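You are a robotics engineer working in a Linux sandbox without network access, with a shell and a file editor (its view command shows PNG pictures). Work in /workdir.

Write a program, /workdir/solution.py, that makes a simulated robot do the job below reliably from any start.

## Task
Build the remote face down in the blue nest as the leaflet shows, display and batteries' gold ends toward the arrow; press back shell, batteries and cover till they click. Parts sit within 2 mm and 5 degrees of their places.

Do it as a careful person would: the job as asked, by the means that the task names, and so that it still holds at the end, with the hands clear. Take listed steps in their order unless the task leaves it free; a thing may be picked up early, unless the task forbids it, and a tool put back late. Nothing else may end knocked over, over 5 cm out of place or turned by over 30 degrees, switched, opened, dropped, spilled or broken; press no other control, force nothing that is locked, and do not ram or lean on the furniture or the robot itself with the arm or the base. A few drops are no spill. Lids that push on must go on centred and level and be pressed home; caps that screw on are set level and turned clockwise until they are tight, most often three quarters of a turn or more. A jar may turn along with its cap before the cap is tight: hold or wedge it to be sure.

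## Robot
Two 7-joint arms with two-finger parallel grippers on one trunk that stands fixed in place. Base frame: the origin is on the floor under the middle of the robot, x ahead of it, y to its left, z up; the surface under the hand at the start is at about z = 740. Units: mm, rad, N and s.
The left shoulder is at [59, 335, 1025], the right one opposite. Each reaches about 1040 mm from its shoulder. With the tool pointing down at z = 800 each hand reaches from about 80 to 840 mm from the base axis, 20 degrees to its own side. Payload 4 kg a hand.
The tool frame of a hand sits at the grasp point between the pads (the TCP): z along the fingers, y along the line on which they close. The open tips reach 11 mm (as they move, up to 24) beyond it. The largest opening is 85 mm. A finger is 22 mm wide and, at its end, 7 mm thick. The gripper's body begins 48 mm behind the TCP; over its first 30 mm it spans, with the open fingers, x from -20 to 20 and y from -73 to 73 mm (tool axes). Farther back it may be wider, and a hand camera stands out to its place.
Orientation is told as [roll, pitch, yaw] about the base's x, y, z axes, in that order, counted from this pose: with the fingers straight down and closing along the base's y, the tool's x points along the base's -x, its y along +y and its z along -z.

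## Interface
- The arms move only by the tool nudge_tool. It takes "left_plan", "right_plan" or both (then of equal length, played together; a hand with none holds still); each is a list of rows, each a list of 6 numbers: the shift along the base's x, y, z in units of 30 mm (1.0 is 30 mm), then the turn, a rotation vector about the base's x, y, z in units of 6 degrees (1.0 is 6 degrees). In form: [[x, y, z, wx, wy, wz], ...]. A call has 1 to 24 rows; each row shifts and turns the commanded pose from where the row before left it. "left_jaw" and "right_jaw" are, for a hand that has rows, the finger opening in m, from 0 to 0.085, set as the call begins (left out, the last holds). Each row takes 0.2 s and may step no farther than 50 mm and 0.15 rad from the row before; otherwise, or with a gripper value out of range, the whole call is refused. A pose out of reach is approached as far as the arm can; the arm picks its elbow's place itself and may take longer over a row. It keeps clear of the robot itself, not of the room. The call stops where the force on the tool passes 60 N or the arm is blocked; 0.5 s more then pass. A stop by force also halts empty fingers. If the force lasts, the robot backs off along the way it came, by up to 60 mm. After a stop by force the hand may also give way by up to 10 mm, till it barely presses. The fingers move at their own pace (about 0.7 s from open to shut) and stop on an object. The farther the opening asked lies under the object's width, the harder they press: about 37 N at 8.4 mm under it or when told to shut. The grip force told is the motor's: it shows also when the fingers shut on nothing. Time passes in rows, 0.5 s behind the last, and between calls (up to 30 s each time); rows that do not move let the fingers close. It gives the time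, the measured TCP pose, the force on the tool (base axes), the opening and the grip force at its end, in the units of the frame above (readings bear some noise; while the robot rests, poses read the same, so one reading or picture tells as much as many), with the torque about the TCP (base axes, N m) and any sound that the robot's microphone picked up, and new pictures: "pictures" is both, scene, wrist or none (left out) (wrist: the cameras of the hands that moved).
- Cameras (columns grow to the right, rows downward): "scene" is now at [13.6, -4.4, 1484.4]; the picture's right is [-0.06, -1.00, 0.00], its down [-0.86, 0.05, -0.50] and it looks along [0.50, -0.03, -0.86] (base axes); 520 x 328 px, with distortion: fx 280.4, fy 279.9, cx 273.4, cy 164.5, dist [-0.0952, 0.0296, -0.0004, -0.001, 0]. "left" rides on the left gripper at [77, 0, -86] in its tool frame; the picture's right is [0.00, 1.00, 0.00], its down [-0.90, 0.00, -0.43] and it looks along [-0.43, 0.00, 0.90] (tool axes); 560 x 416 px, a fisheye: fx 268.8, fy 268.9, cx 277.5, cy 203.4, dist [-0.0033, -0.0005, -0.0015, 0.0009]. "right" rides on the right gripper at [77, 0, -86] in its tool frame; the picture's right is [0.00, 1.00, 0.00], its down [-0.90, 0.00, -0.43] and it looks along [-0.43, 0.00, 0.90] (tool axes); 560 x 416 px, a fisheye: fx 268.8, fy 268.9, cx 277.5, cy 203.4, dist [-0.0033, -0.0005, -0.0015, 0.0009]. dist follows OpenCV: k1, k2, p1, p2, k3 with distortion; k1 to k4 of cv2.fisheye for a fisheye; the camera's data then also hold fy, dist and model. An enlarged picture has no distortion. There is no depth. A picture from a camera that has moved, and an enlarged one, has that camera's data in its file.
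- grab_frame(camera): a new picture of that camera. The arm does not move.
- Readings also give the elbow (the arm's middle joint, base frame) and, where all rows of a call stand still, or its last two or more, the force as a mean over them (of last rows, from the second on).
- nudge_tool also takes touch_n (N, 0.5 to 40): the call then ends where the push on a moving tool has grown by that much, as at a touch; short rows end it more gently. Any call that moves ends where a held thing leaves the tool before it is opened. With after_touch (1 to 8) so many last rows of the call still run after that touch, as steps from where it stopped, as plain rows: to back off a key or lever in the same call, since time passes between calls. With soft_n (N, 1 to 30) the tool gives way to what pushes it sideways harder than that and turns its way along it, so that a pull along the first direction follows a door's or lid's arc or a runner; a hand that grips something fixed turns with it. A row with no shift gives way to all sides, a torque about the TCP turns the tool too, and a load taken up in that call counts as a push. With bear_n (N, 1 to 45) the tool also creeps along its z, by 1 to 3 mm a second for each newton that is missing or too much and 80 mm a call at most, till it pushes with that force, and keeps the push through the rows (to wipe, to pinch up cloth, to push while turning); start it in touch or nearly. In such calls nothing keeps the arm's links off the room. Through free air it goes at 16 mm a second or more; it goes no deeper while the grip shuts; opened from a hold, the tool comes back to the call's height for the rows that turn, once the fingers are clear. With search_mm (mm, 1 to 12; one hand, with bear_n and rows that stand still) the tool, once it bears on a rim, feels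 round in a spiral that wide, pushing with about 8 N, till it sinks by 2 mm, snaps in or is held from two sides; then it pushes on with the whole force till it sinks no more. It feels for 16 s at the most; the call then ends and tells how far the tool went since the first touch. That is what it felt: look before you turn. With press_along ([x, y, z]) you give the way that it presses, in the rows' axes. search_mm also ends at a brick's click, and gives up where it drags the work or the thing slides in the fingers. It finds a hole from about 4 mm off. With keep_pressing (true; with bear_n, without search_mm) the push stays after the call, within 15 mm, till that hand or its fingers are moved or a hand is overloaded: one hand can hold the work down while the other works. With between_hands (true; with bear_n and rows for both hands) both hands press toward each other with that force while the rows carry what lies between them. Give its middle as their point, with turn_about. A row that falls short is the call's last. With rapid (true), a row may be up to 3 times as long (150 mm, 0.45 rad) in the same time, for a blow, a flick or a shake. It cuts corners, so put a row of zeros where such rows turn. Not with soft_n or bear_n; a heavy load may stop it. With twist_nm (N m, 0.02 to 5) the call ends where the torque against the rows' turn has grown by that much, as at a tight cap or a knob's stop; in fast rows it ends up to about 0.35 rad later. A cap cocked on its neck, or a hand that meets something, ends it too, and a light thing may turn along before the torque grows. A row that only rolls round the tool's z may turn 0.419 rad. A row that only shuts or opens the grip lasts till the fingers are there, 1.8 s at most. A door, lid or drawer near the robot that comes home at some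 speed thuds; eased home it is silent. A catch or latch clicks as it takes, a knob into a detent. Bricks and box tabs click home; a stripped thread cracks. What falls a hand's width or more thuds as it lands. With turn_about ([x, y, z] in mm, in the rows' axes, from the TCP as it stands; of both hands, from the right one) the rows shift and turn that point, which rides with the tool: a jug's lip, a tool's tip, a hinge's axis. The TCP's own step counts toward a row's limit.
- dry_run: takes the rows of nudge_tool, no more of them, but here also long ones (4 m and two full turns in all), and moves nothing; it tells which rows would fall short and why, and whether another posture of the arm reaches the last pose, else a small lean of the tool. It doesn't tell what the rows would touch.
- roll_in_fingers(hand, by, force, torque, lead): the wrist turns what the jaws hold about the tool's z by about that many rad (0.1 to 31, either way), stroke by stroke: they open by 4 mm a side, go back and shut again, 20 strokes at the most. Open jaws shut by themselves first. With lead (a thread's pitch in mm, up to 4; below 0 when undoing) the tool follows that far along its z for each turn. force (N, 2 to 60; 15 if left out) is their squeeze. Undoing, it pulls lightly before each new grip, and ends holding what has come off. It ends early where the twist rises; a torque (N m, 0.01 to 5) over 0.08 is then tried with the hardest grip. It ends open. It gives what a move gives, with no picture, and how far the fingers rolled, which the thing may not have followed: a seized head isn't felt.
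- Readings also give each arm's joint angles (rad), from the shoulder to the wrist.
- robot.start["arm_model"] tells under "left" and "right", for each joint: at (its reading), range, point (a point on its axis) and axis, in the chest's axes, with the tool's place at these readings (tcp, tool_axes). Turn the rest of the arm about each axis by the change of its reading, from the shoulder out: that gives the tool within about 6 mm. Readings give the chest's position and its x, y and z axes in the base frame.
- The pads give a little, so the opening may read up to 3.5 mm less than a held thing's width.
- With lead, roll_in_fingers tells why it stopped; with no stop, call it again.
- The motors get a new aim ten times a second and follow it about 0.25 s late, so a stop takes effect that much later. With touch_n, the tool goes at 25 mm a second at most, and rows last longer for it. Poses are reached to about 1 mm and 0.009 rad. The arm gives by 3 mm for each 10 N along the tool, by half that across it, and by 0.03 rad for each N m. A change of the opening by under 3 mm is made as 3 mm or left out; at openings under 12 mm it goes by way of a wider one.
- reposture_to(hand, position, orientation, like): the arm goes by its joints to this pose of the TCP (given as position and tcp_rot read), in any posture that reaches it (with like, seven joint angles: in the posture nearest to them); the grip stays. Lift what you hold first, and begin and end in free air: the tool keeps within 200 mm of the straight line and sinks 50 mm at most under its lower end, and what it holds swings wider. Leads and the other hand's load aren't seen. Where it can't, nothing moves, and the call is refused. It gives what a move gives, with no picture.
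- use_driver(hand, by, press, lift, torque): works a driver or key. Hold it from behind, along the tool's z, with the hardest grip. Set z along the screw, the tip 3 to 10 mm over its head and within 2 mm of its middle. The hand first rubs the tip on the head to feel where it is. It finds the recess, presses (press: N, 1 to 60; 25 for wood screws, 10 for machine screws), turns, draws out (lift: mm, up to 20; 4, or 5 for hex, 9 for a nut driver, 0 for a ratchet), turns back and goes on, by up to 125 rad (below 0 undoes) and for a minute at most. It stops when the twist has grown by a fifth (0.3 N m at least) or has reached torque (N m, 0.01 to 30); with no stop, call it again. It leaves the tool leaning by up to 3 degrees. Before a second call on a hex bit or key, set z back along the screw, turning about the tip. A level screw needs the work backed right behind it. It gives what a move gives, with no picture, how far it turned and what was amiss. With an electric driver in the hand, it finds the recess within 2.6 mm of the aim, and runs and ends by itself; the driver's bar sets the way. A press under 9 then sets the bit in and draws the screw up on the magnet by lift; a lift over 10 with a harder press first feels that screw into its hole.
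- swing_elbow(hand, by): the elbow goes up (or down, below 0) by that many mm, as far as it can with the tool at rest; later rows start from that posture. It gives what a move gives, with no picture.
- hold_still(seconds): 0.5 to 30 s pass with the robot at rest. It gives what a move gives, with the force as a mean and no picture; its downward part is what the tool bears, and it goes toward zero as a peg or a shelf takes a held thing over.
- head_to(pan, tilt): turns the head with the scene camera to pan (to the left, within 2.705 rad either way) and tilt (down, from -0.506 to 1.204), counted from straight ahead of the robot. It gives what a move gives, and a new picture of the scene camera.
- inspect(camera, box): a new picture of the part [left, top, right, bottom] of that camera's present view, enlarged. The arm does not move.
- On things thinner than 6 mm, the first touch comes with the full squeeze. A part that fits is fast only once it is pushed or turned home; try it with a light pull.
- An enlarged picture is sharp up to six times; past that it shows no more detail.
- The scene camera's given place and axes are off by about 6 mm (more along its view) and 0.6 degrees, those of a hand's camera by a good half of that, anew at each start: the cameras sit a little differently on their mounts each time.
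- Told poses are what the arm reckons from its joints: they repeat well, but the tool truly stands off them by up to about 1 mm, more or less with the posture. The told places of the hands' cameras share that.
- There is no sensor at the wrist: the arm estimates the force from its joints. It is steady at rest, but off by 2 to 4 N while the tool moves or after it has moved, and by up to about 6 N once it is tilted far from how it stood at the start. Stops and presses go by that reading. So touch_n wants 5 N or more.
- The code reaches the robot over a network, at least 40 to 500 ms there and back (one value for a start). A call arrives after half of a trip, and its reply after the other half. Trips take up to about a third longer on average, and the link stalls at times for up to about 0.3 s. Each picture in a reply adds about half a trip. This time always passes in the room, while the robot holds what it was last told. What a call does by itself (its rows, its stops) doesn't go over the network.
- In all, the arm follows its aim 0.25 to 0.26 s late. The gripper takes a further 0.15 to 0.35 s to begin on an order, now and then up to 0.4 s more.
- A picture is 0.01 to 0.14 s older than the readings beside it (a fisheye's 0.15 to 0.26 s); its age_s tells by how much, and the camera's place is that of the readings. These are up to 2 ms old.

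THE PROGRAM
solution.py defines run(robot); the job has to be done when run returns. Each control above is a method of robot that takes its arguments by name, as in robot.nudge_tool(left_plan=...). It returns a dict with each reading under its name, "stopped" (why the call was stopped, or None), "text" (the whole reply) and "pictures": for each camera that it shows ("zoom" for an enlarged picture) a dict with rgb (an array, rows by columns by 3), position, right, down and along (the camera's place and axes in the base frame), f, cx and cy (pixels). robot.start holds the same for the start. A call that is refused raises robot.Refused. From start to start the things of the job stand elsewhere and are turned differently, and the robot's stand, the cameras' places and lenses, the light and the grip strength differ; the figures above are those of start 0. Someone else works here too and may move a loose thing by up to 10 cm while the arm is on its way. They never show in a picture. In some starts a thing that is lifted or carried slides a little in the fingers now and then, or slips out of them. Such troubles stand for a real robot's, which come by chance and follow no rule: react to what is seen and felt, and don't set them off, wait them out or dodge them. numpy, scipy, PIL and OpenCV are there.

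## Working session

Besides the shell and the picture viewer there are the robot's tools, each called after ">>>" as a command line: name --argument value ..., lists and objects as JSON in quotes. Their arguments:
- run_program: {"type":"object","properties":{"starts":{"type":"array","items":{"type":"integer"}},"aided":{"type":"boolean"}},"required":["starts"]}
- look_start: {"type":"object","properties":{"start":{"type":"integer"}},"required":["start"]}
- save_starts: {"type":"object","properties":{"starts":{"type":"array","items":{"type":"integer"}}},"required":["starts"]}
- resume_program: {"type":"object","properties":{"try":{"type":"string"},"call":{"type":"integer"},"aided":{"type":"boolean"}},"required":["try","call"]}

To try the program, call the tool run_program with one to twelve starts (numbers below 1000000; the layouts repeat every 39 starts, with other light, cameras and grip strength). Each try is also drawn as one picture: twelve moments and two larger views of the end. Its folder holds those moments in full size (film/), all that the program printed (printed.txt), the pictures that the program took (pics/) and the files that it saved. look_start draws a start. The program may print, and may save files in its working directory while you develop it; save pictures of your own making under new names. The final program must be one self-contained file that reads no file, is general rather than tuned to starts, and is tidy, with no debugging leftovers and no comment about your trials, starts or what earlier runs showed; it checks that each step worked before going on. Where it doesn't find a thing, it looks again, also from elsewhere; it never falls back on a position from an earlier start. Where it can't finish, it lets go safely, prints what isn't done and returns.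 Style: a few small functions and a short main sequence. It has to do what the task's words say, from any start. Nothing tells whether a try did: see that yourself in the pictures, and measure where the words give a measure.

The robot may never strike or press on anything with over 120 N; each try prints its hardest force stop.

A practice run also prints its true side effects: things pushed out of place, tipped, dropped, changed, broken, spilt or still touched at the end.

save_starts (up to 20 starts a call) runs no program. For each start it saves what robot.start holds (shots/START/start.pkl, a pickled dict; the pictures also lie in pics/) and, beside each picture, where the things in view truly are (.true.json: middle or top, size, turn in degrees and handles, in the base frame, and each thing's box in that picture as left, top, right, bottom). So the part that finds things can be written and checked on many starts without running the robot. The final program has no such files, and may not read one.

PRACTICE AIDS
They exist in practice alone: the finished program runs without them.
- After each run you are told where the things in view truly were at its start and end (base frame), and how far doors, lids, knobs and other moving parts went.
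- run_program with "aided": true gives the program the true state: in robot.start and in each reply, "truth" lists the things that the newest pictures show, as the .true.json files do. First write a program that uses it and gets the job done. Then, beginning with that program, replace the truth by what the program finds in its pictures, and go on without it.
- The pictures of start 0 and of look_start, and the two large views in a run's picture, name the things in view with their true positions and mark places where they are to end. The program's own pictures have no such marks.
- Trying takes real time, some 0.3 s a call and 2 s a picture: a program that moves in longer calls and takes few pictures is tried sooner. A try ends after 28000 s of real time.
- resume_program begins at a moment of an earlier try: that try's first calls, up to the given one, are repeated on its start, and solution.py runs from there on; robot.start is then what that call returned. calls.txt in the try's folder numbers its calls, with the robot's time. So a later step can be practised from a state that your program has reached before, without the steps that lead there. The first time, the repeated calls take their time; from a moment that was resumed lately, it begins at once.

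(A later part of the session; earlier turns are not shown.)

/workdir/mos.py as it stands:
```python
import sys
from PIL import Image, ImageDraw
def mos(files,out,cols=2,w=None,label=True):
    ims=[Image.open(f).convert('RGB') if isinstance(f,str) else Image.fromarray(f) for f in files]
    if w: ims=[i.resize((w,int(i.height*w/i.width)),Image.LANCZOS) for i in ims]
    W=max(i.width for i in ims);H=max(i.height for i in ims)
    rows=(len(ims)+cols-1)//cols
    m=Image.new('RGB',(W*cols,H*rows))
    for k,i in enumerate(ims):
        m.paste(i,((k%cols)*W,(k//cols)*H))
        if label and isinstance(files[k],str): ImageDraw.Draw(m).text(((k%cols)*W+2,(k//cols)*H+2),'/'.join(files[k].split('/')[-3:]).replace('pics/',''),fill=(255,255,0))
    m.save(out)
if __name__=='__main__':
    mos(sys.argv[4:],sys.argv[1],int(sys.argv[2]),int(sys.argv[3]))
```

```bash
cd /workdir && cat src/1_shapes.py
```

```text
"""Builds the remote control in the blue nest, in the order of the leaflet.

Lengths are in mm, angles in degrees, poses are 4 x 4 matrices in the base frame. A part's frame has x toward the
end that goes to the arrow, z up and its origin in the middle of its underside. A hand's frame sits at the TCP, with
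z up along the gripper, y along the closing line and the camera toward -x.
"""
from collections import Counter
from contextlib import suppress
from dataclasses import dataclass, field, replace
from functools import cached_property
from itertools import product

import cv2
import numpy as np
from numpy.linalg import inv, norm
from scipy.spatial.transform import Rotation

TABLE = 740.0
GAP = 72.7              # from the middle of the nest to the middle of the gap between it and a tray
LEAFLET_SLOPE = 0.51    # it leans back by that much for each mm of its height

# ---------------------------------------------------------------- poses


def pose(x=0.0, y=0.0, z=0.0, yaw=0.0, pitch=0.0, roll=0.0):
    T = np.eye(4)
    T[:3, :3] = Rotation.from_euler('xyz', [roll, pitch, yaw], degrees=True).as_matrix()
    T[:3, 3] = x, y, z
    return T


def six(T):
    """The arguments of pose() that give T."""
    return np.r_[T[:3, 3], Rotation.from_matrix(T[:3, :3]).as_euler('xyz', degrees=True)[::-1]]


def carried(T, points):
    return np.asarray(points, float) @ T[:3, :3].T + T[:3, 3]


def raised(T, by):
    return pose(z=by) @ T


def level(T):
    return pose(*T[:2, 3], 0, six(T)[3])


def tilt(T):
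    return np.degrees(np.arccos(np.clip(T[2, 2], -1, 1)))


def tip(opening):
    """How far the fingertips reach below the TCP."""
    return 57.5 * np.cos(np.arcsin((opening - 11) / 115)) - 33.0


# ---------------------------------------------------------------- the parts, as seen from above
# An edge sample is x, y, lower z, upper z, the outward normal's x and y, and how the inside differs from the outside.
ANY, LIGHT, DARK, RED, GREEN, GOLD = range(6)
CONTRASTS = np.array([(0, 0, 0), (1, 1, 1), (-1, -1, -1), (3, -3, 0), (-3, 3, 0), (1.5, 1.5, -3)]) / 3


def line(a, b, low, high, shade, step=3.0):
    a, b = np.array(a, float), np.array(b, float)
    count = max(1, round(norm(b - a) / step))
    dx, dy = (b - a) / norm(b - a)
    return [(*(a + (b - a) * (i + 0.5) / count), low, high, dy, -dx, shade) for i in range(count)]


def rect(x0, x1, y0, y1, low, high, shade, corner=0.7, step=3.0):
    (x0, x1), (y0, y1) = sorted((x0, x1)), sorted((y0, y1))
    cx, cy = min(corner, (x1 - x0) / 4), min(corner, (y1 - y0) / 4)
    sides = (((x0 + cx, y0), (x1 - cx, y0)), ((x1, y0 + cy), (x1, y1 - cy)),
             ((x1 - cx, y1), (x0 + cx, y1)), ((x0, y1 - cy), (x0, y0 + cy)))
    return [s for a, b in sides if norm(np.subtract(a, b)) > 1.5 for s in line(a, b, low, high, shade, step)]


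def disc(x, y, radius, low, high, shade, count=8):
    turns = np.arange(count) * 2 * np.pi / count
    return [(x + radius * c, y + radius * s, low, high, c, s, shade) for c, s in zip(np.cos(turns), np.sin(turns))]


def hole(samples):
    return [(x, y, low, high, -nx, -ny, shade) for x, y, low, high, nx, ny, shade in samples]


def spots(xs, ys, z):
    return [(x, y, z) for x, y in product(xs, ys)]


def nest_edges():
    found = rect(-94.6, 94.6, -44.7, 44.7, -12, -2.7, ANY, 3, 4)
    for a, b, c in (((87.3, -8.5), (94, 0), (87.3, 8.5)), ((11.8, -43.2), (41, -37), (11.8, -30.8))):
        found += line(a, b, -2, -2, GOLD, 2) + line(b, c, -2, -2, GOLD, 2) + line(c, a, -2, -2, GOLD, 2)
    return found


def front_edges():
    found = rect(-76.55, 76.55, -25.3, 25.3, 0, 4.6, LIGHT, 6, 4)
    keys = [(26.83, 64.15, -15.2, 15.2), (5.03, 18.11, -6.54, 6.54)]
    for side in (1, -1):
        keys += [(5.03, 18.11, 10.87 * side, 19.46 * side), (-8.3, -1.5, 1.2 * side, 16.75 * side)]
    keys += [(x - 3.2, x + 3.2, y - 5.47, y + 5.47) for x in (-18.39, -29.19, -39.99) for y in (-12.76, 0, 12.76)]
    return found + [s for key in keys for s in hole(rect(*key, 2, 2, LIGHT, 1, 4))]


def keypad_edges():
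    rows = [(24.7, (-15.18, 0, 15.18)), (8.2, (-9, 9))] + [(x, (-12.78, 0, 12.78)) for x in (-5.3, -16.1, -26.9)]
    dots = [s for x, ys in rows for y in ys for s in disc(x, y, 1.93, 6, 6, DARK)]
    return dots + rect(-33.3, 33.7, -21.25, 21.25, 4, 6, ANY, 4)


def component_edges(step):
    found = rect(23.54, 35.66, -6.06, 6.06, 1.2, 2.7, ANY, 1, step) + disc(4.56, 0, 4, 1.2, 12.1, ANY, 16 // step)
    return found + [s for side in (1, -1) for s in rect(-56.7, -49.6, 9 * side, 15 * side, 1.3, 1.3, ANY, 0.7, step)]


def display_edges(frame, foil):
    return (rect(-22, 22, -19, 19, 2, 4.5, frame, 2) + rect(-13.95, 19.15, -16, 16, 4.5, 4.5, foil, 1, 2)
            + rect(-21, -15.95, -15, 15, 4.5, 4.5, RED, 0.7, 2))


def board_edges():
    holes = [s for side in (1, -1) for s in hole(disc(-62.4, 12.9 * side, 1.95, 0, 1.2, ANY))]
    return rect(-69.5, 65.45, -21.45, 21.45, 0, 1.2, ANY, 1) + component_edges(2) + holes


def back_edges():
    found = [(x, y, 0, 16.2 if x > -10 else 10.4, *rest) for x, y, _, _, *rest in
             rect(-76.5, 76.5, -25.3, 25.3, 0, 0, LIGHT, 6, 4)]
    for side in (1, -1):
        found += hole(rect(-68.66, -23.28, 6.28 * side, 17.66 * side, 10.6, 10.6, LIGHT, 3, 4))
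    found += rect(-63.45, -62.15, -4.16, 4.16, 10.6, 10.6, DARK, 0.5, 2)
    found += rect(-29.99, -28.69, -4.16, 4.16, 10.6, 10.6, DARK, 0.5, 2)
    found += rect(-33.5, -25.18, -0.65, 0.65, 10.6, 10.6, DARK, 0.5, 2)
    return found + rect(12.1, 48, -16, 16, 16.8, 16.8, ANY, 1, 4)


def window_edges(half, height, bevel):
    found = []
    for side in (1, -1):
        found += line((half * side, -8 * side), (half * side, 8 * side), 0, height, RED, 1.5)
        found += line(((half - 1) * side, 9 * side), ((1 - half) * side, 9 * side), bevel, height - bevel, RED, half / 8)
    return found


def battery_edges():
    found = []
    for a, b, shade in ((-21, -8, GREEN), (6, 9.5, GREEN), (11.5, 18.5, GOLD)):
        found += line((a, -5.2), (b, -5.2), 0, 0, shade, 1.2) + line((b, 5.2), (a, 5.2), 0, 0, shade, 1.2)
    for turn in np.radians(np.linspace(-50, 50, 9)):
        y, z = 5.2 * np.sin(turn), 5.2 * np.cos(turn)
        found += [(11.15, y, z, z, -1, 0, GOLD), (20.7, y, z, z, 1, 0, GOLD), (-21.2, y, z, z, -1, 0, GREEN)]
    return found


def both_sides(*boxes):
    return [box for x0, x1, y0, y1, top in boxes for box in ((x0, x1, y0, y1, top), (x0, x1, -y1, -y0, top))]


def across(width, xs, y=0.0, yaws=(0, 180)):
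    return [(x, y, yaw, width) for x, yaw in product(xs, yaws)]


@dataclass(eq=False)
class Shape:
    """size: half length, half width, height. colours: points on it by the colour that they have.
    grips: x, y, yaw and width. hold: from the best to the highest level of the fingertips in a grip.
    boxes: its bulk, each from x to x, from y to y and up to a top.
    sway and bob: how far from level, and from the height at which it is thought to be, it is likely to lie.
    hollow: how far other things may reach into it from below. least: the score from which a sighting counts.
    twin: it looks and fits the same after half a turn. rolls: it is a cylinder about x, with its origin on the axis."""
    size: tuple
    edges: list
    colours: dict = field(default_factory=dict)
    grips: list = ()
    hold: tuple = (0, 0)
    boxes: list = ()
    sway: float = 10.0
    bob: float = 5.0
    hollow: float = 0.0
    least: float = 0.42
    twin: bool = False
    rolls: bool = False

    def __post_init__(self):
        length, width, height = self.size
        self.edges = np.array(self.edges, float)
        self.boxes = np.array(self.boxes if len(self.boxes) else [(-length, length, -width, width, height)], float)
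        self.underside = np.array(spots(*(np.linspace(-half, half, 3 + int(half / 2)) for half in (length, width)),
                                        -height if self.rolls else 0))


NEST = Shape(
    (94.6, 44.7, 4), nest_edges(),
    {'blue': spots(range(-80, 81, 20), (-30, 0, 30), -2), 'gold': [(90, 0, -2), (17, -37, -2), (24, -37, -2)]},
    boxes=both_sides((-94.6, 94.6, 0, 44.7, -2), (-73, 73, 21.6, 25.2, 0), (78, 85.6, 10.7, 19.2, 4),
                     (-85.6, -78, 10.7, 19.2, 4), (49, 66.8, 26.8, 34.4, 4), (-66.8, -49, 26.8, 34.4, 4)))
FRONT = Shape(
    (76.55, 25.3, 4.6), front_edges(), {'white': spots((-70, -62, -54, 22, 70), (-17, 0, 17), 2) + spots((35, 55), (-20, 20), 2)},
    across(50.6, (0, -12, 12, -24, 24, -36, 36, -55, 55)), (0.3, 1.1),
    both_sides((-76.5, 76.5, 0, 25.3, 2), (-76.5, 76.5, 23.6, 25.3, 4.6), (-76.5, -74.8, 0, 25.3, 4.6), (69, 76.5, 0, 25.3, 4.6),
               (44, 54, 21.7, 23.6, 8.4), (-61, -51, 21.7, 23.6, 8.4), (-66, -60.5, 10, 16, 8.4)))
RIM = Shape(FRONT.size, rect(-76.55, 76.55, -25.3, 25.3, 0, 4.6, LIGHT, 6, 2))
DISPLAY = Shape(
    (22, 19, 4.5), display_edges(ANY, ANY), {'orange': spots([-18.5], range(-12, 13, 4), 4.5)},
    across(38, (-14, -10, 0, 10)) + across(44, [0], 0, (90, -90)), (0.3, 1.3))
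KEYPAD = Shape(
    (33.5, 21.25, 6), keypad_edges(), {'grey': spots((-21.5, -10.7, 1.5, 16), (-16, -6, 6, 16), 6)},
    across(42.5, (0, -10, 10, -20, 20)) + [grip for y in (0, -10, 10) for grip in across(67, [0], y, (90, -90))], (0.7, 2.3))
WINDOW = Shape(
    (2, 9, 11), window_edges(2, 11, 0), {'red': spots([0], range(-6, 7, 3), 11)},
    across(18, [0]), (4, 6.5), sway=1.5, twin=True)
FALLEN_WINDOW = Shape(
    (5.5, 9, 4), window_edges(5.5, 4, 0.8), {'red': spots((-3, 3), (-6, 0, 6), 3)},
    [(2.5, 0, 0, 18), (-2.5, 0, 180, 18)], (0.2, 0.8), sway=1.5, twin=True)
WINDOWS = WINDOW, FALLEN_WINDOW
BOARD = Shape(
    (69.5, 21.45, 1.2), board_edges(), {'green': spots((-42, -28, -14, 16, 44, 58), (-16, 8, 16), 1.2)},
    across(8, [4.56], 0, range(0, 360, 20)), (4.5, 7.5),
    [(-69.5, 69, -21.45, 21.45, 1.2), (0.5, 8.6, -4, 4, 12.1), (23.5, 35.7, -6, 6, 2.7)])
BACK = Shape(
    (76.5, 25.3, 16.8), back_edges(), {'white': spots((-3, 6, 55, 68), (-16, 0, 16), 16.8) + spots((-72, -55, -40, -18), [0], 10.6)},
    across(50.6, (6, -6, 18, -18, 30, -30)), (3, 6.5), [(-76.5, 76.5, -25.3, 25.3, 10.6), (-12.8, 76.5, -25.3, 25.3, 16.8)], hollow=4)
BATTERY = Shape(
    (22.25, 5.25, 5.25), battery_edges(), {'gold': spots((15, 19), [0], 2), 'green': spots((-16, -4, 8), [0], 2)},
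    across(10.5, (0, -12, 12, -18.5, 18.5)), (-3, -1.2), sway=2, rolls=True)
COVER = Shape(
    (31.3, 25.05, 6.2), rect(-31.3, 31.3, -25.05, 25.05, 0, 5.6, LIGHT, 6, 2),
    {'white': spots((-25, -8, 8, 25), (-19, 0, 19), 6.2), 'other': spots((-38, 38), (-15, 0, 15), 3) + spots((-20, 0, 20), (-32, 32), 3)},
    across(50.1, (0, -10, 10, -18, 18)) + [grip for y in (0, -12, 12) for grip in across(62.6, [0], y, (90, -90))], (0.5, 2.3),
    hollow=4, least=0.7, twin=True)

# In their seats these parts look different, as their outlines run close to their neighbours'.
IN_PLACE = {
    DISPLAY: replace(DISPLAY, edges=display_edges(DARK, LIGHT), bob=2, sway=3),
    WINDOW: replace(WINDOW, edges=rect(-1.9, 1.9, -8.9, 8.9, 11, 11, ANY, 1, 0.8), bob=0.3),
    BOARD: replace(BOARD, edges=component_edges(1)),
    COVER: replace(COVER, edges=rect(-31.3, 31.3, -25.05, 25.05, 5.6, 5.6, LIGHT, 6, 2), colours={}, bob=1, sway=1, least=0.42)}

# What is fixed round the nest, in its frame: table, trays, screw tabs, battery cradles, rests, bin and walls.
FIXTURES = np.array(
    [*NEST.boxes, (-900, 900, -900, 900, -12)]
    + both_sides((-94.6, 94.6, 100.7, 331, -8), (-11, 11, 45, 67, -7), (-11, 11, 79, 101, -7), (-11, 11, 329, 353, -7))
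    + [(-54, -42, y + side - 1.2, y + side + 1.2, 4.7) for y in (-215.7, -290.7) for side in (-6.9, 6.9)]
    + [(-65.5, 65.5, 111, 159, 0), (-80, -20, 197, 233, 0), (33, 67, 202, 228, 0), (-55, 55, 281, 307, 0),
       (24.5, 75.5, -240, -190, 0), (44, 56, -298.5, -285.5, 0), (155, 400, 380, 560, 125)]
    + both_sides((-900, 900, 612, 900, 900)))
```

```bash
cd /workdir && cat show.py crop.py lg.sh dev/sum.sh; ls runs/057_start85 runs/057_start85/film; grep -n "work_loose\|push_out\|=> display\|=> front\|Setback\|^locate" runs/057_start85/dbg.txt | cut -c1-160 | head -70
```

```text
import pickle,sys
import numpy as np, cv2
from mos import mos
run=sys.argv[1]; L=pickle.load(open(f'runs/{run}/log.pkl','rb'))
cols=int(sys.argv[2]); w=int(sys.argv[3])
sel=sys.argv[4:]
exec(open('/workdir/dev/off.py').read())
def g(i,z):
    z=dict(z); z['rgb']=rgb(z)
    if z.get('fits'):
        a=FakeArm(); a.camera_error=z['cal']; a.opening=z['jaw']; a.pose=z['H']
        last={n:(globals()[n],T) for who,n,T,q,g0 in sorted(z['fits'],key=lambda f:f[3]) if n}
        im=draw(View(z,a),list(last.values()))
        cv2.putText(im,f"{i} {z.get('tag','')}",(4,20),0,0.7,(255,255,0),2); return im
    im=np.clip(z['rgb']*(235/np.percentile(z['rgb'],99.5)),0,255).astype(np.uint8).copy()
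    cv2.putText(im,f"{i} {z.get('tag','')}",(4,20),0,0.7,(255,255,0),2); return im
idx=[]
for s in sel:
    if ':' in s: a,b=s.split(':'); idx+=list(range(len(L)))[int(a or 0):int(b) if b else None]
    elif s.lstrip('-').isdigit(): idx.append(int(s))
    else: idx+=[i for i,z in enumerate(L) if s in z.get('tag','')]
mos([g(i,L[i]) for i in idx or range(len(L))],'/tmp/m.png',cols,w)
"""crop.py RUN cols width mm [SHAPE] idx... : crops round the last best non-nest fit, with overlay"""
import sys,pickle
exec(open('/workdir/dev/off.py').read())
L=pickle.load(open(f'runs/{sys.argv[1]}/log.pkl','rb')); mm=float(sys.argv[4]); w=int(sys.argv[3]); out=[]
want=None
for i in sys.argv[5:]:
    if not i.lstrip('-').isdigit(): want=i; continue
    i=int(i)
    z=dict(L[i]); z['rgb']=rgb(z); a=FakeArm(); a.camera_error=z['cal']; a.opening=z['jaw']; a.pose=z['H']; v=View(z,a)
    who,n,T,q,g=max([f for f in z['fits'] if f[1] not in('NEST','RIM') and f[0]!='follow_shell' and want in (None,f[1])],key=lambda f:f[3])
    c=v.pixels(T[:3,3]); r=mm/2*v.focal/carried(inv(v.camera),T[:3,3])[2]; k=w/2/r
    M=np.float32([[k,0,w/2-k*c[0]],[0,k,w/2-k*c[1]]])
    im=cv2.warpAffine(np.clip((z['rgb']/np.percentile(z['rgb'],99.5))**.8*245,0,255).astype(np.uint8),M,(w,w),flags=cv2.INTER_CUBIC)
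    P=carried(T,outline(globals()[n],T,v.camera[:3,3])[0])
    for u in (v.pixels(P[v.shows(P)])-c)*k+w/2: cv2.circle(im,(int(u[0]*16),int(u[1]*16)),16,(255,0,255),-1,cv2.LINE_AA,4)
    cv2.putText(im,f"{i} {n} {q:.2f}",(4,20),0,0.6,(255,255,0),2); out.append(im)
mos(out,'/tmp/m.png',int(sys.argv[2]),w)
#!/bin/sh
# lg.sh RUN from-pattern nlines : compact log
awk -v p="$2" '$0~p{f=1} f' runs/$1/dbg.txt | grep -vE "fit (check|drift|follow)" | sed -E 's/ +/ /g; s/\[ /[/g; s/np.float64//; s/array//; s/stopped in row [0-9]+ \((left|right) hand\): /!/; s/the force on the tool changed.*/touch/' | cut -c1-${4:-150} | head -${3:-40}
#!/bin/sh
# sum.sh RUNPREFIX : setbacks and unusual steps per start
for d in /workdir/runs/$1_start*; do
  echo "== ${d##*/}: $(grep -E '^(The remote|Not in|Traceback)' $d/dbg.txt | cut -c1-50) | $(tail -n1 $d/dbg.txt | cut -d' ' -f1-6) | minq $(grep -oE 'fit (pick|measure_grip) [A-Z_]+ \[[0-9]+\] q[0-9.]+' $d/dbg.txt | awk '{print $5, $2, $3}' | sort | head -1)"
  grep -E "^ *(Setback|Giving|set_aside|coax|stand_up|untangle|survey|press|pick)" $d/dbg.txt | sed -E "s/^ +//; s/\('(l|r)[a-z]+'.*, \(?(np.float64\()?(-?[0-9.]+)\)*$/\1\3/; s/stopped in row [0-9]+ \((left|right) hand\): /!/; s/; the commanded.*//; s/the (left|right) arm did not get through: /\1 /; s/^pick ([a-z]+).* ([lr][-0-9.]+)$/\1:\2/; s/^(press|set_aside|coax|stand_up|untangle) ([a-z]+).*/\1(\2)/; s/Setback: (.*)/<\1>/; s/ +$//" | tail -n +2 | tr '\n' ' ' | cut -c1-${2:-700}; echo
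done
runs/057_start85:
calls.txt
dbg.txt
film
film.png
log.pkl
moves.pkl
pics
printed.txt
solution.py
state.pkl

runs/057_start85/film:
00_0s.png
01_60s.png
02_112s.png
03_217s.png
04_350s.png
05_568s.png
06_832s.png
07_1138s.png
08_1409s.png
09_1735s.png
10_2137s.png
11_2536s.png
16:locate front shell 
18:      => front shell FRONT [ 30.2 186.4  -0.4 -95.7   0.2   0.3] 
19:locate display 
21:      => display DISPLAY [ 48.  215.3  -0.1  -0.2   0.3   0.3] 
30:work_loose front shell 
33:      => front shell FRONT [-304.6  -26.5  -11.7    0.1   -0.4    3.2] 
50:work_loose front shell 
53:      => front shell FRONT [-304.5  -26.4  -11.9    0.1   -0.1    0.6] 
64:work_loose front shell 
67:      => front shell FRONT [-131.7 -103.8  -12.1  -89.8   -0.1    0.8] 
70:  push_out front shell 
83:work_loose front shell 
89:      => front shell FRONT [-120.1 -102.4  -12.1  -89.7    0.1    0.7] 
92:  push_out front shell 
113:work_loose front shell 
116:      => front shell FRONT [-119.8 -103.5  -11.9  -89.8   -0.2    1.5] 
123:  push_out front shell 
142:work_loose front shell 
145:      => front shell FRONT [-120.5  -98.2  -12.5  -90.    -0.1   -0.1] 
180:Setback: the display was not found
181:work_loose front shell 
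184:      => front shell FRONT [-120.6  -98.4  -12.7  -89.9   -0.2    0.2] 
206:Setback: the display was not found
207:work_loose front shell 
210:      => front shell FRONT [-120.5  -98.2  -12.4  -90.    -0.2   -0. ] 
232:Setback: the display was not found
233:work_loose front shell 
236:      => front shell FRONT [-120.6  -98.5  -12.3  -89.9   -0.1    0.4] 
263:Setback: the display was not found
264:work_loose front shell 
267:      => front shell FRONT [-120.5  -98.4  -12.3  -90.    -0.1    0.1] 
299:Setback: the display was not found
300:work_loose front shell 
303:      => front shell FRONT [-120.5  -98.7  -12.5  -89.9   -0.2    0.2] 
327:Setback: the display was not found
328:work_loose front shell 
331:      => front shell FRONT [-120.8  -98.3  -12.4  -89.9    0.     0.2] 
361:Setback: the display was not found
362:work_loose front shell 
365:      => front shell FRONT [-120.5  -98.5  -12.2  -89.9   -0.1    0.2] 
393:Setback: the display was not found
394:work_loose front shell 
397:      => front shell FRONT [-120.7  -98.3  -12.4  -90.    -0.1    0. ] 
419:Setback: the display was not found
```

```bash
cd /workdir && sed -n '1,15p;113,182p' runs/057_start85/dbg.txt | sed -E 's/ +/ /g' | cut -c1-190
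```

```text
take_stock 
 unfold left [ 400. 270. 1020. 10. -0. -0.] [-0.332, 0.161, -0.579, 1.799, 0.094, 1.206, 2.7] None
 unfold right [ 400. -270. 1020. -10. -0. 0.] [-0.335, 0.162, -0.585, 1.801, 0.096, 1.206, 2.691] None
 survey 
 measure_nest 
nest [625.75 60.15 752. -0.29 0. 0. ] leaflet [ 162.8 -107.5 -10.5 -11.7 0. 0. ] [array([ 1.04, -1.75, -1.85, 0.42, -0.22, 0.06]), array([-0.73, -0.99, 1.78, 0.54, 0.15, -0.07])]
 front shell FRONT [ 30.9 185.1 1.2 -95.9 0.1 -1.3]
 display DISPLAY [ 47.6 213.9 1.4 -0.5 1.4 -0.7]
 keypad KEYPAD [ 13.9 -73.5 -7.6 -4.3 7.9 0.3]
 infrared window WINDOW [ 67.1 -300.2 -8.4 27.8 0.1 -1.5]
 circuit board BOARD [ 61.1 405.2 -12.6 149.4 1.5 2.6]
 back shell BACK [-212.8 -246. -12.5 -97.1 0.7 3.8]
 first battery BATTERY [ -46.3 -291.4 4.9 0.2 -0.7 -0.1]
 second battery BATTERY [ -46.6 -216.5 5.4 -0. -1.1 -0.1]
 battery cover COVER [-165. 11.4 -11.6 99.8 5.1 -3.7]
work_loose front shell 
 locate front shell 
 fit check FRONT [43, 44] q0.87 [-119.8 -103.5 -11.9 -89.8 -0.2 1.5] d [ 1.2 0.3 0.1 -0.1 -0.3 0.8]
 => front shell FRONT [-119.8 -103.5 -11.9 -89.8 -0.2 1.5] 
 fit check DISPLAY [45, 46] q0.47 [-101.5 -72.5 -12.4 0.3 1.8 -1.1] d [ 1.2 -0.6 -0.5 -3.1 3.4 -0.9]
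 fit check DISPLAY [45, 46] q0.98 [-94.2 -72.3 -11.8 0.6 -0.2 0. ] d [-0. -0. -0. -0. 0.1 0.1]
 fit check DISPLAY [45, 46] q0.50 [-128.4 -77. -17.7 -177.5 18.9 3.5] d [-0.5 0.2 -1.1 0.2 4.4 0.8]
 fit check DISPLAY [45, 46] q0.52 [-94.3 -62.1 -11.6 0.5 -0.5 0.5] d [-0. 0. 0. 0.1 -0. 0.5]
 fit check DISPLAY [45, 46] q0.39 [-131.5 -75.8 -2.7 179.2 -27.9 1. ] d [ 0.8 0.3 0.9 -2. -1.1 1.6]
 caught [-31.2 25.7 -0.4 90.5 1.3 0.2] host [-119.8 -103.5 -11.9 -89.8 -0.2 1.5]
 push_out front shell 
 mv r t848 [-119.9 -72.1 16.6 -0.1 20.6 -0.2] miss [0.7 0.2 5. ] F [-0.1, -0.1, 3.2] w 0.0 34.6 stopped in row 6 (right hand): the force on the tool changed by as much as was asked; the 
 mv r t849 [-119.9 -72.1 16.1 0. 20.6 -0.2] miss [0. 0. 5.5] F [-2.8, -2.4, 12.6] w 0.0 34.3 
 mv r t854 [-117.2 -71.2 15.6 0.7 24.5 -1. ] miss [-25.3 1. 5. ] F [-34.6, -4.5, 16.9] w 0.0 33.1 
 mv r t858 [-117. -71.1 15.6 0.8 24.8 -1.1] miss [-27.8 1.1 2. ] F [-36.6, -4.4, 12.8] w 0.0 33.2 
 mv r t880 [-116.6 -70.2 15.8 0.8 24.7 -1. ] miss [-27.9 2. 0.4] F [-37.6, -3.9, 11.1] w 0.0 33.4 
 mv r t902 [-115.3 -69.5 15.9 0.8 24.7 -0.9] miss [-27.9 2.6 -0.2] F [-37.5, -4.0, 11.2] w 0.0 32.9 
 mv r t924 [-113.9 -68.7 15.7 0.9 24.7 -0.8] miss [-27.8 3.4 -1.1] F [-38.0, -3.4, 9.9] w 0.0 32.5 
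 mv r t947 [-112.6 -68.2 15.9 0.9 24.7 -0.7] miss [-27.8 3.9 -1.1] F [-38.4, -2.8, 10.2] w 0.0 33.3 
 mv r t969 [-111.7 -67.6 16.2 0.9 24.7 -0.7] miss [-27.8 4.5 -1.1] F [-38.5, -2.9, 9.1] w 0.0 32.6 
 mv r t991 [-110.3 -67.2 16. 1. 24.6 -0.6] miss [-27.8 4.9 -1.2] F [-38.7, -1.8, 10.6] w 0.0 32.8 
 mv r t1013 [-109.1 -67.1 16.4 1. 24.6 -0.6] miss [-27.8 5. -1.3] F [-39.0, -2.0, 9.0] w 0.0 32.5 
 mv r t1035 [-107.9 -66.5 16.3 1. 24.7 -0.6] miss [-27.8 5.6 -1.2] F [-39.1, -1.8, 8.7] w 0.0 33.2 
 mv r t1058 [-106.3 -66.2 16.3 1. 24.6 -0.5] miss [-27.8 5.9 -0.9] F [-39.2, -0.9, 10.2] w 0.0 32.6 
 mv r t1080 [-105. -65.9 16.5 1. 24.6 -0.5] miss [-27.8 6.2 -1. ] F [-39.4, -1.0, 10.1] w 0.0 32.5 
 mv r t1102 [-103.6 -65.9 16.9 1. 24.6 -0.5] miss [-27.9 6.2 -1.1] F [-39.6, -1.0, 10.2] w 0.0 33.0 
 mv r t1125 [-80.1 -72.1 16.6 -0.1 20.6 -0.2] miss [-0.8 -0.1 -0.4] F [1.6, -0.5, 0.6] w 0.0 34.8 
 mv r t1126 [-80.2 -72.1 16.5 -0.1 20.6 -0.2] miss [-0.9 -0.1 -0.5] F [1.6, -0.5, 0.6] w 0.0 35.0 
 mv r t1129 [-80.1 -71.4 41.8 -0.1 20.6 -0.2] miss [-0.8 0.6 -0.2] F [1.8, -1.6, -1.7] w 0.0 34.3 
work_loose front shell 
 locate front shell 
 fit check FRONT [47, 48] q0.85 [-120.5 -98.2 -12.5 -90. -0.1 -0.1] d [-5.3 -0.7 -0.5 -0.1 0.1 -1.6]
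 => front shell FRONT [-120.5 -98.2 -12.5 -90. -0.1 -0.1] 
 fit check DISPLAY [49, 50] q0.18 [-98.2 -68.2 -8.4 0.5 0.7 -3.3] d [-3.5 -1.2 4.5 0.1 -0.8 -3.5]
 locate display 
 fit check DISPLAY [51, 52] q0.15 [-93.5 -70.5 -11.8 -0.1 -6.4 1.3] d [ 0.7 1.7 -0. -0.7 -6.2 1.3]
 fit check DISPLAY [55, 56] q0.20 [ 49.9 -307.3 -7.4 -145.3 1.7 3.5] d [-1. 0. -2.7 -1.8 0.3 4. ]
 fit check DISPLAY [55, 56] q0.27 [ 84. -293.1 8. 23. -30. 11.8] d [ 0.4 -0.5 1.9 -2.4 -6.8 3.5]
 fit check DISPLAY [55, 56] q0.23 [ 51.7 -309.1 -4.4 -143.7 7.3 12.5] d [ 0.1 0.3 0.5 0.6 -1.1 0.9]
 fit check DISPLAY [57, 58] q0.22 [ 78. -286.7 -9. 31.9 7. 10.5] d [ 0.4 -0.4 -3.3 -7.3 -1.2 1.8]
 fit check DISPLAY [57, 58] q0.23 [ 78.7 -288.2 -11.4 29.3 5.4 3.9] d [-0.6 0.3 -2.2 1.2 2.6 -2.2]
 fit check DISPLAY [57, 58] q0.28 [ 86.2 -295.3 3. 30.7 -15.7 0.8] d [ 0.1 -1. 1.2 -2.6 -3.4 3.4]
 fit check DISPLAY [57, 58] q0.23 [ 47.1 -308. -7.9 -146.7 -16. 3.5] d [ 0.7 0.4 -2.8 0.1 -2.1 -0.4]
 fit check DISPLAY [57, 58] q0.27 [ 63.2 -310.7 -9.7 -94.9 13.3 -4.7] d [-0. 0.9 1.6 -1.3 6.6 -1.6]
 survey 
 fit check DISPLAY [67, 68] q0.21 [ 52.9 -313. -0.8 -141.6 -25. -10.4] d [ 1.5 -0.3 3.5 -2.5 -11.3 -9.8]
 fit check DISPLAY [67, 68] q0.26 [ 85.9 -296.7 6.2 25.6 -29.3 7.6] d [-0.2 -0.4 0.8 -2. -5.6 3.2]
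 fit check DISPLAY [67, 68] q0.25 [ 52. -307.5 -8.7 -146. 17.6 8.6] d [-0.9 1.1 -0.4 0.4 6.5 1.7]
 fit check DISPLAY [67, 68] q0.27 [ 79.7 -285.2 5.4 31.1 -23.6 0.3] d [-0.8 0.9 -0.1 4. -4.8 -4.5]
 fit check DISPLAY [69, 70] q0.23 [ 80.9 -291.4 -10.2 25.1 7.1 17.4] d [-1.2 -0.9 0.6 -8.1 -3.1 8.2]
 fit check DISPLAY [69, 70] q0.27 [ 85.6 -293.8 4.5 33.9 -17.1 -3.1] d [-0.1 1.1 0.4 1. -2.3 -1. ]
 fit check DISPLAY [69, 70] q0.23 [ 47.2 -308. -12.2 -147.8 -1.5 3.8] d [ 0.1 -0.3 -0.7 -0.6 1. -0.4]
 fit check DISPLAY [69, 70] q0.21 [ 53.4 -309.5 4. -157.5 0.9 -9.7] d [ 0.9 -0.8 -1. -2.8 2.8 -0.5]
 fit check DISPLAY [71, 72] q0.18 [ 51.4 -305.5 1.5 172.3 -18.6 26.1] d [-0.1 0.2 0.3 2.2 -1.6 2.6]
 fit check DISPLAY [71, 72] q0.28 [ 82. -288.8 6.1 19.6 -24.5 20.4] d [ 0.2 -0.9 1.6 -2. -5.3 5.3]
 fit check DISPLAY [71, 72] q0.27 [ 86. -295.6 4.8 29.9 -23.7 1.5] d [ 0.3 0.5 1.1 1.8 -2.9 -2.4]
 fit check DISPLAY [71, 72] q0.23 [ 48.8 -307.3 -9.3 -147.5 -14.3 -5.2] d [ 0.4 -1.7 0.2 -0.8 -10.4 -1.6]
 survey 
 fit check DISPLAY [81, 82] q0.23 [ 53. -308.5 -8. -146.3 18.9 4.2] d [-1.4 0.3 1.9 0.4 13.9 9.3]
 fit check DISPLAY [81, 82] q0.27 [ 82.4 -289.5 6.7 18.3 -23.5 22.5] d [ 0.6 -1.3 2.5 -2.1 -7.5 3.5]
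 fit check DISPLAY [81, 82] q0.28 [ 85.3 -294.8 7.6 35.1 -27.1 -8.1] d [ 0.3 0.6 1.7 2.1 -5. -4.1]
 fit check DISPLAY [81, 82] q0.26 [ 54. -307.7 -6.2 -145.4 22.4 6.6] d [-2.1 1.3 0.2 1.6 7.7 1.9]
 fit check DISPLAY [83, 84] q0.20 [ 80.7 -294.2 -13.9 29.4 12.6 27.9] d [-2.7 -1.7 -0.6 -8. -2.3 5. ]
 fit check DISPLAY [83, 84] q0.25 [ 78.9 -288.3 -11.1 26.7 5.7 10.9] d [ 0.1 0. 0.2 -0.1 0.2 1.8]
 fit check DISPLAY [83, 84] q0.29 [ 86.1 -295.2 5.2 30.1 -21.8 1.6] d [-0.1 -0.3 1.1 -0.9 -4.7 0.5]
 fit check DISPLAY [83, 84] q0.24 [ 47.8 -309.8 -12.3 -149.8 -4.4 -2.2] d [-0.1 1.7 0.3 -1.9 2.3 0.2]
 fit check DISPLAY [83, 84] q0.22 [ 50. -302.6 0.3 -154.1 6.1 -2.6] d [ 1.7 -1. -1.8 -0.4 0.8 3.5]
Setback: the display was not found
work_loose front shell 
 locate front shell 
```

```bash
cd /workdir && python show.py 057_start85 2 640 45 49 50 53
```

```text
(no output)
```

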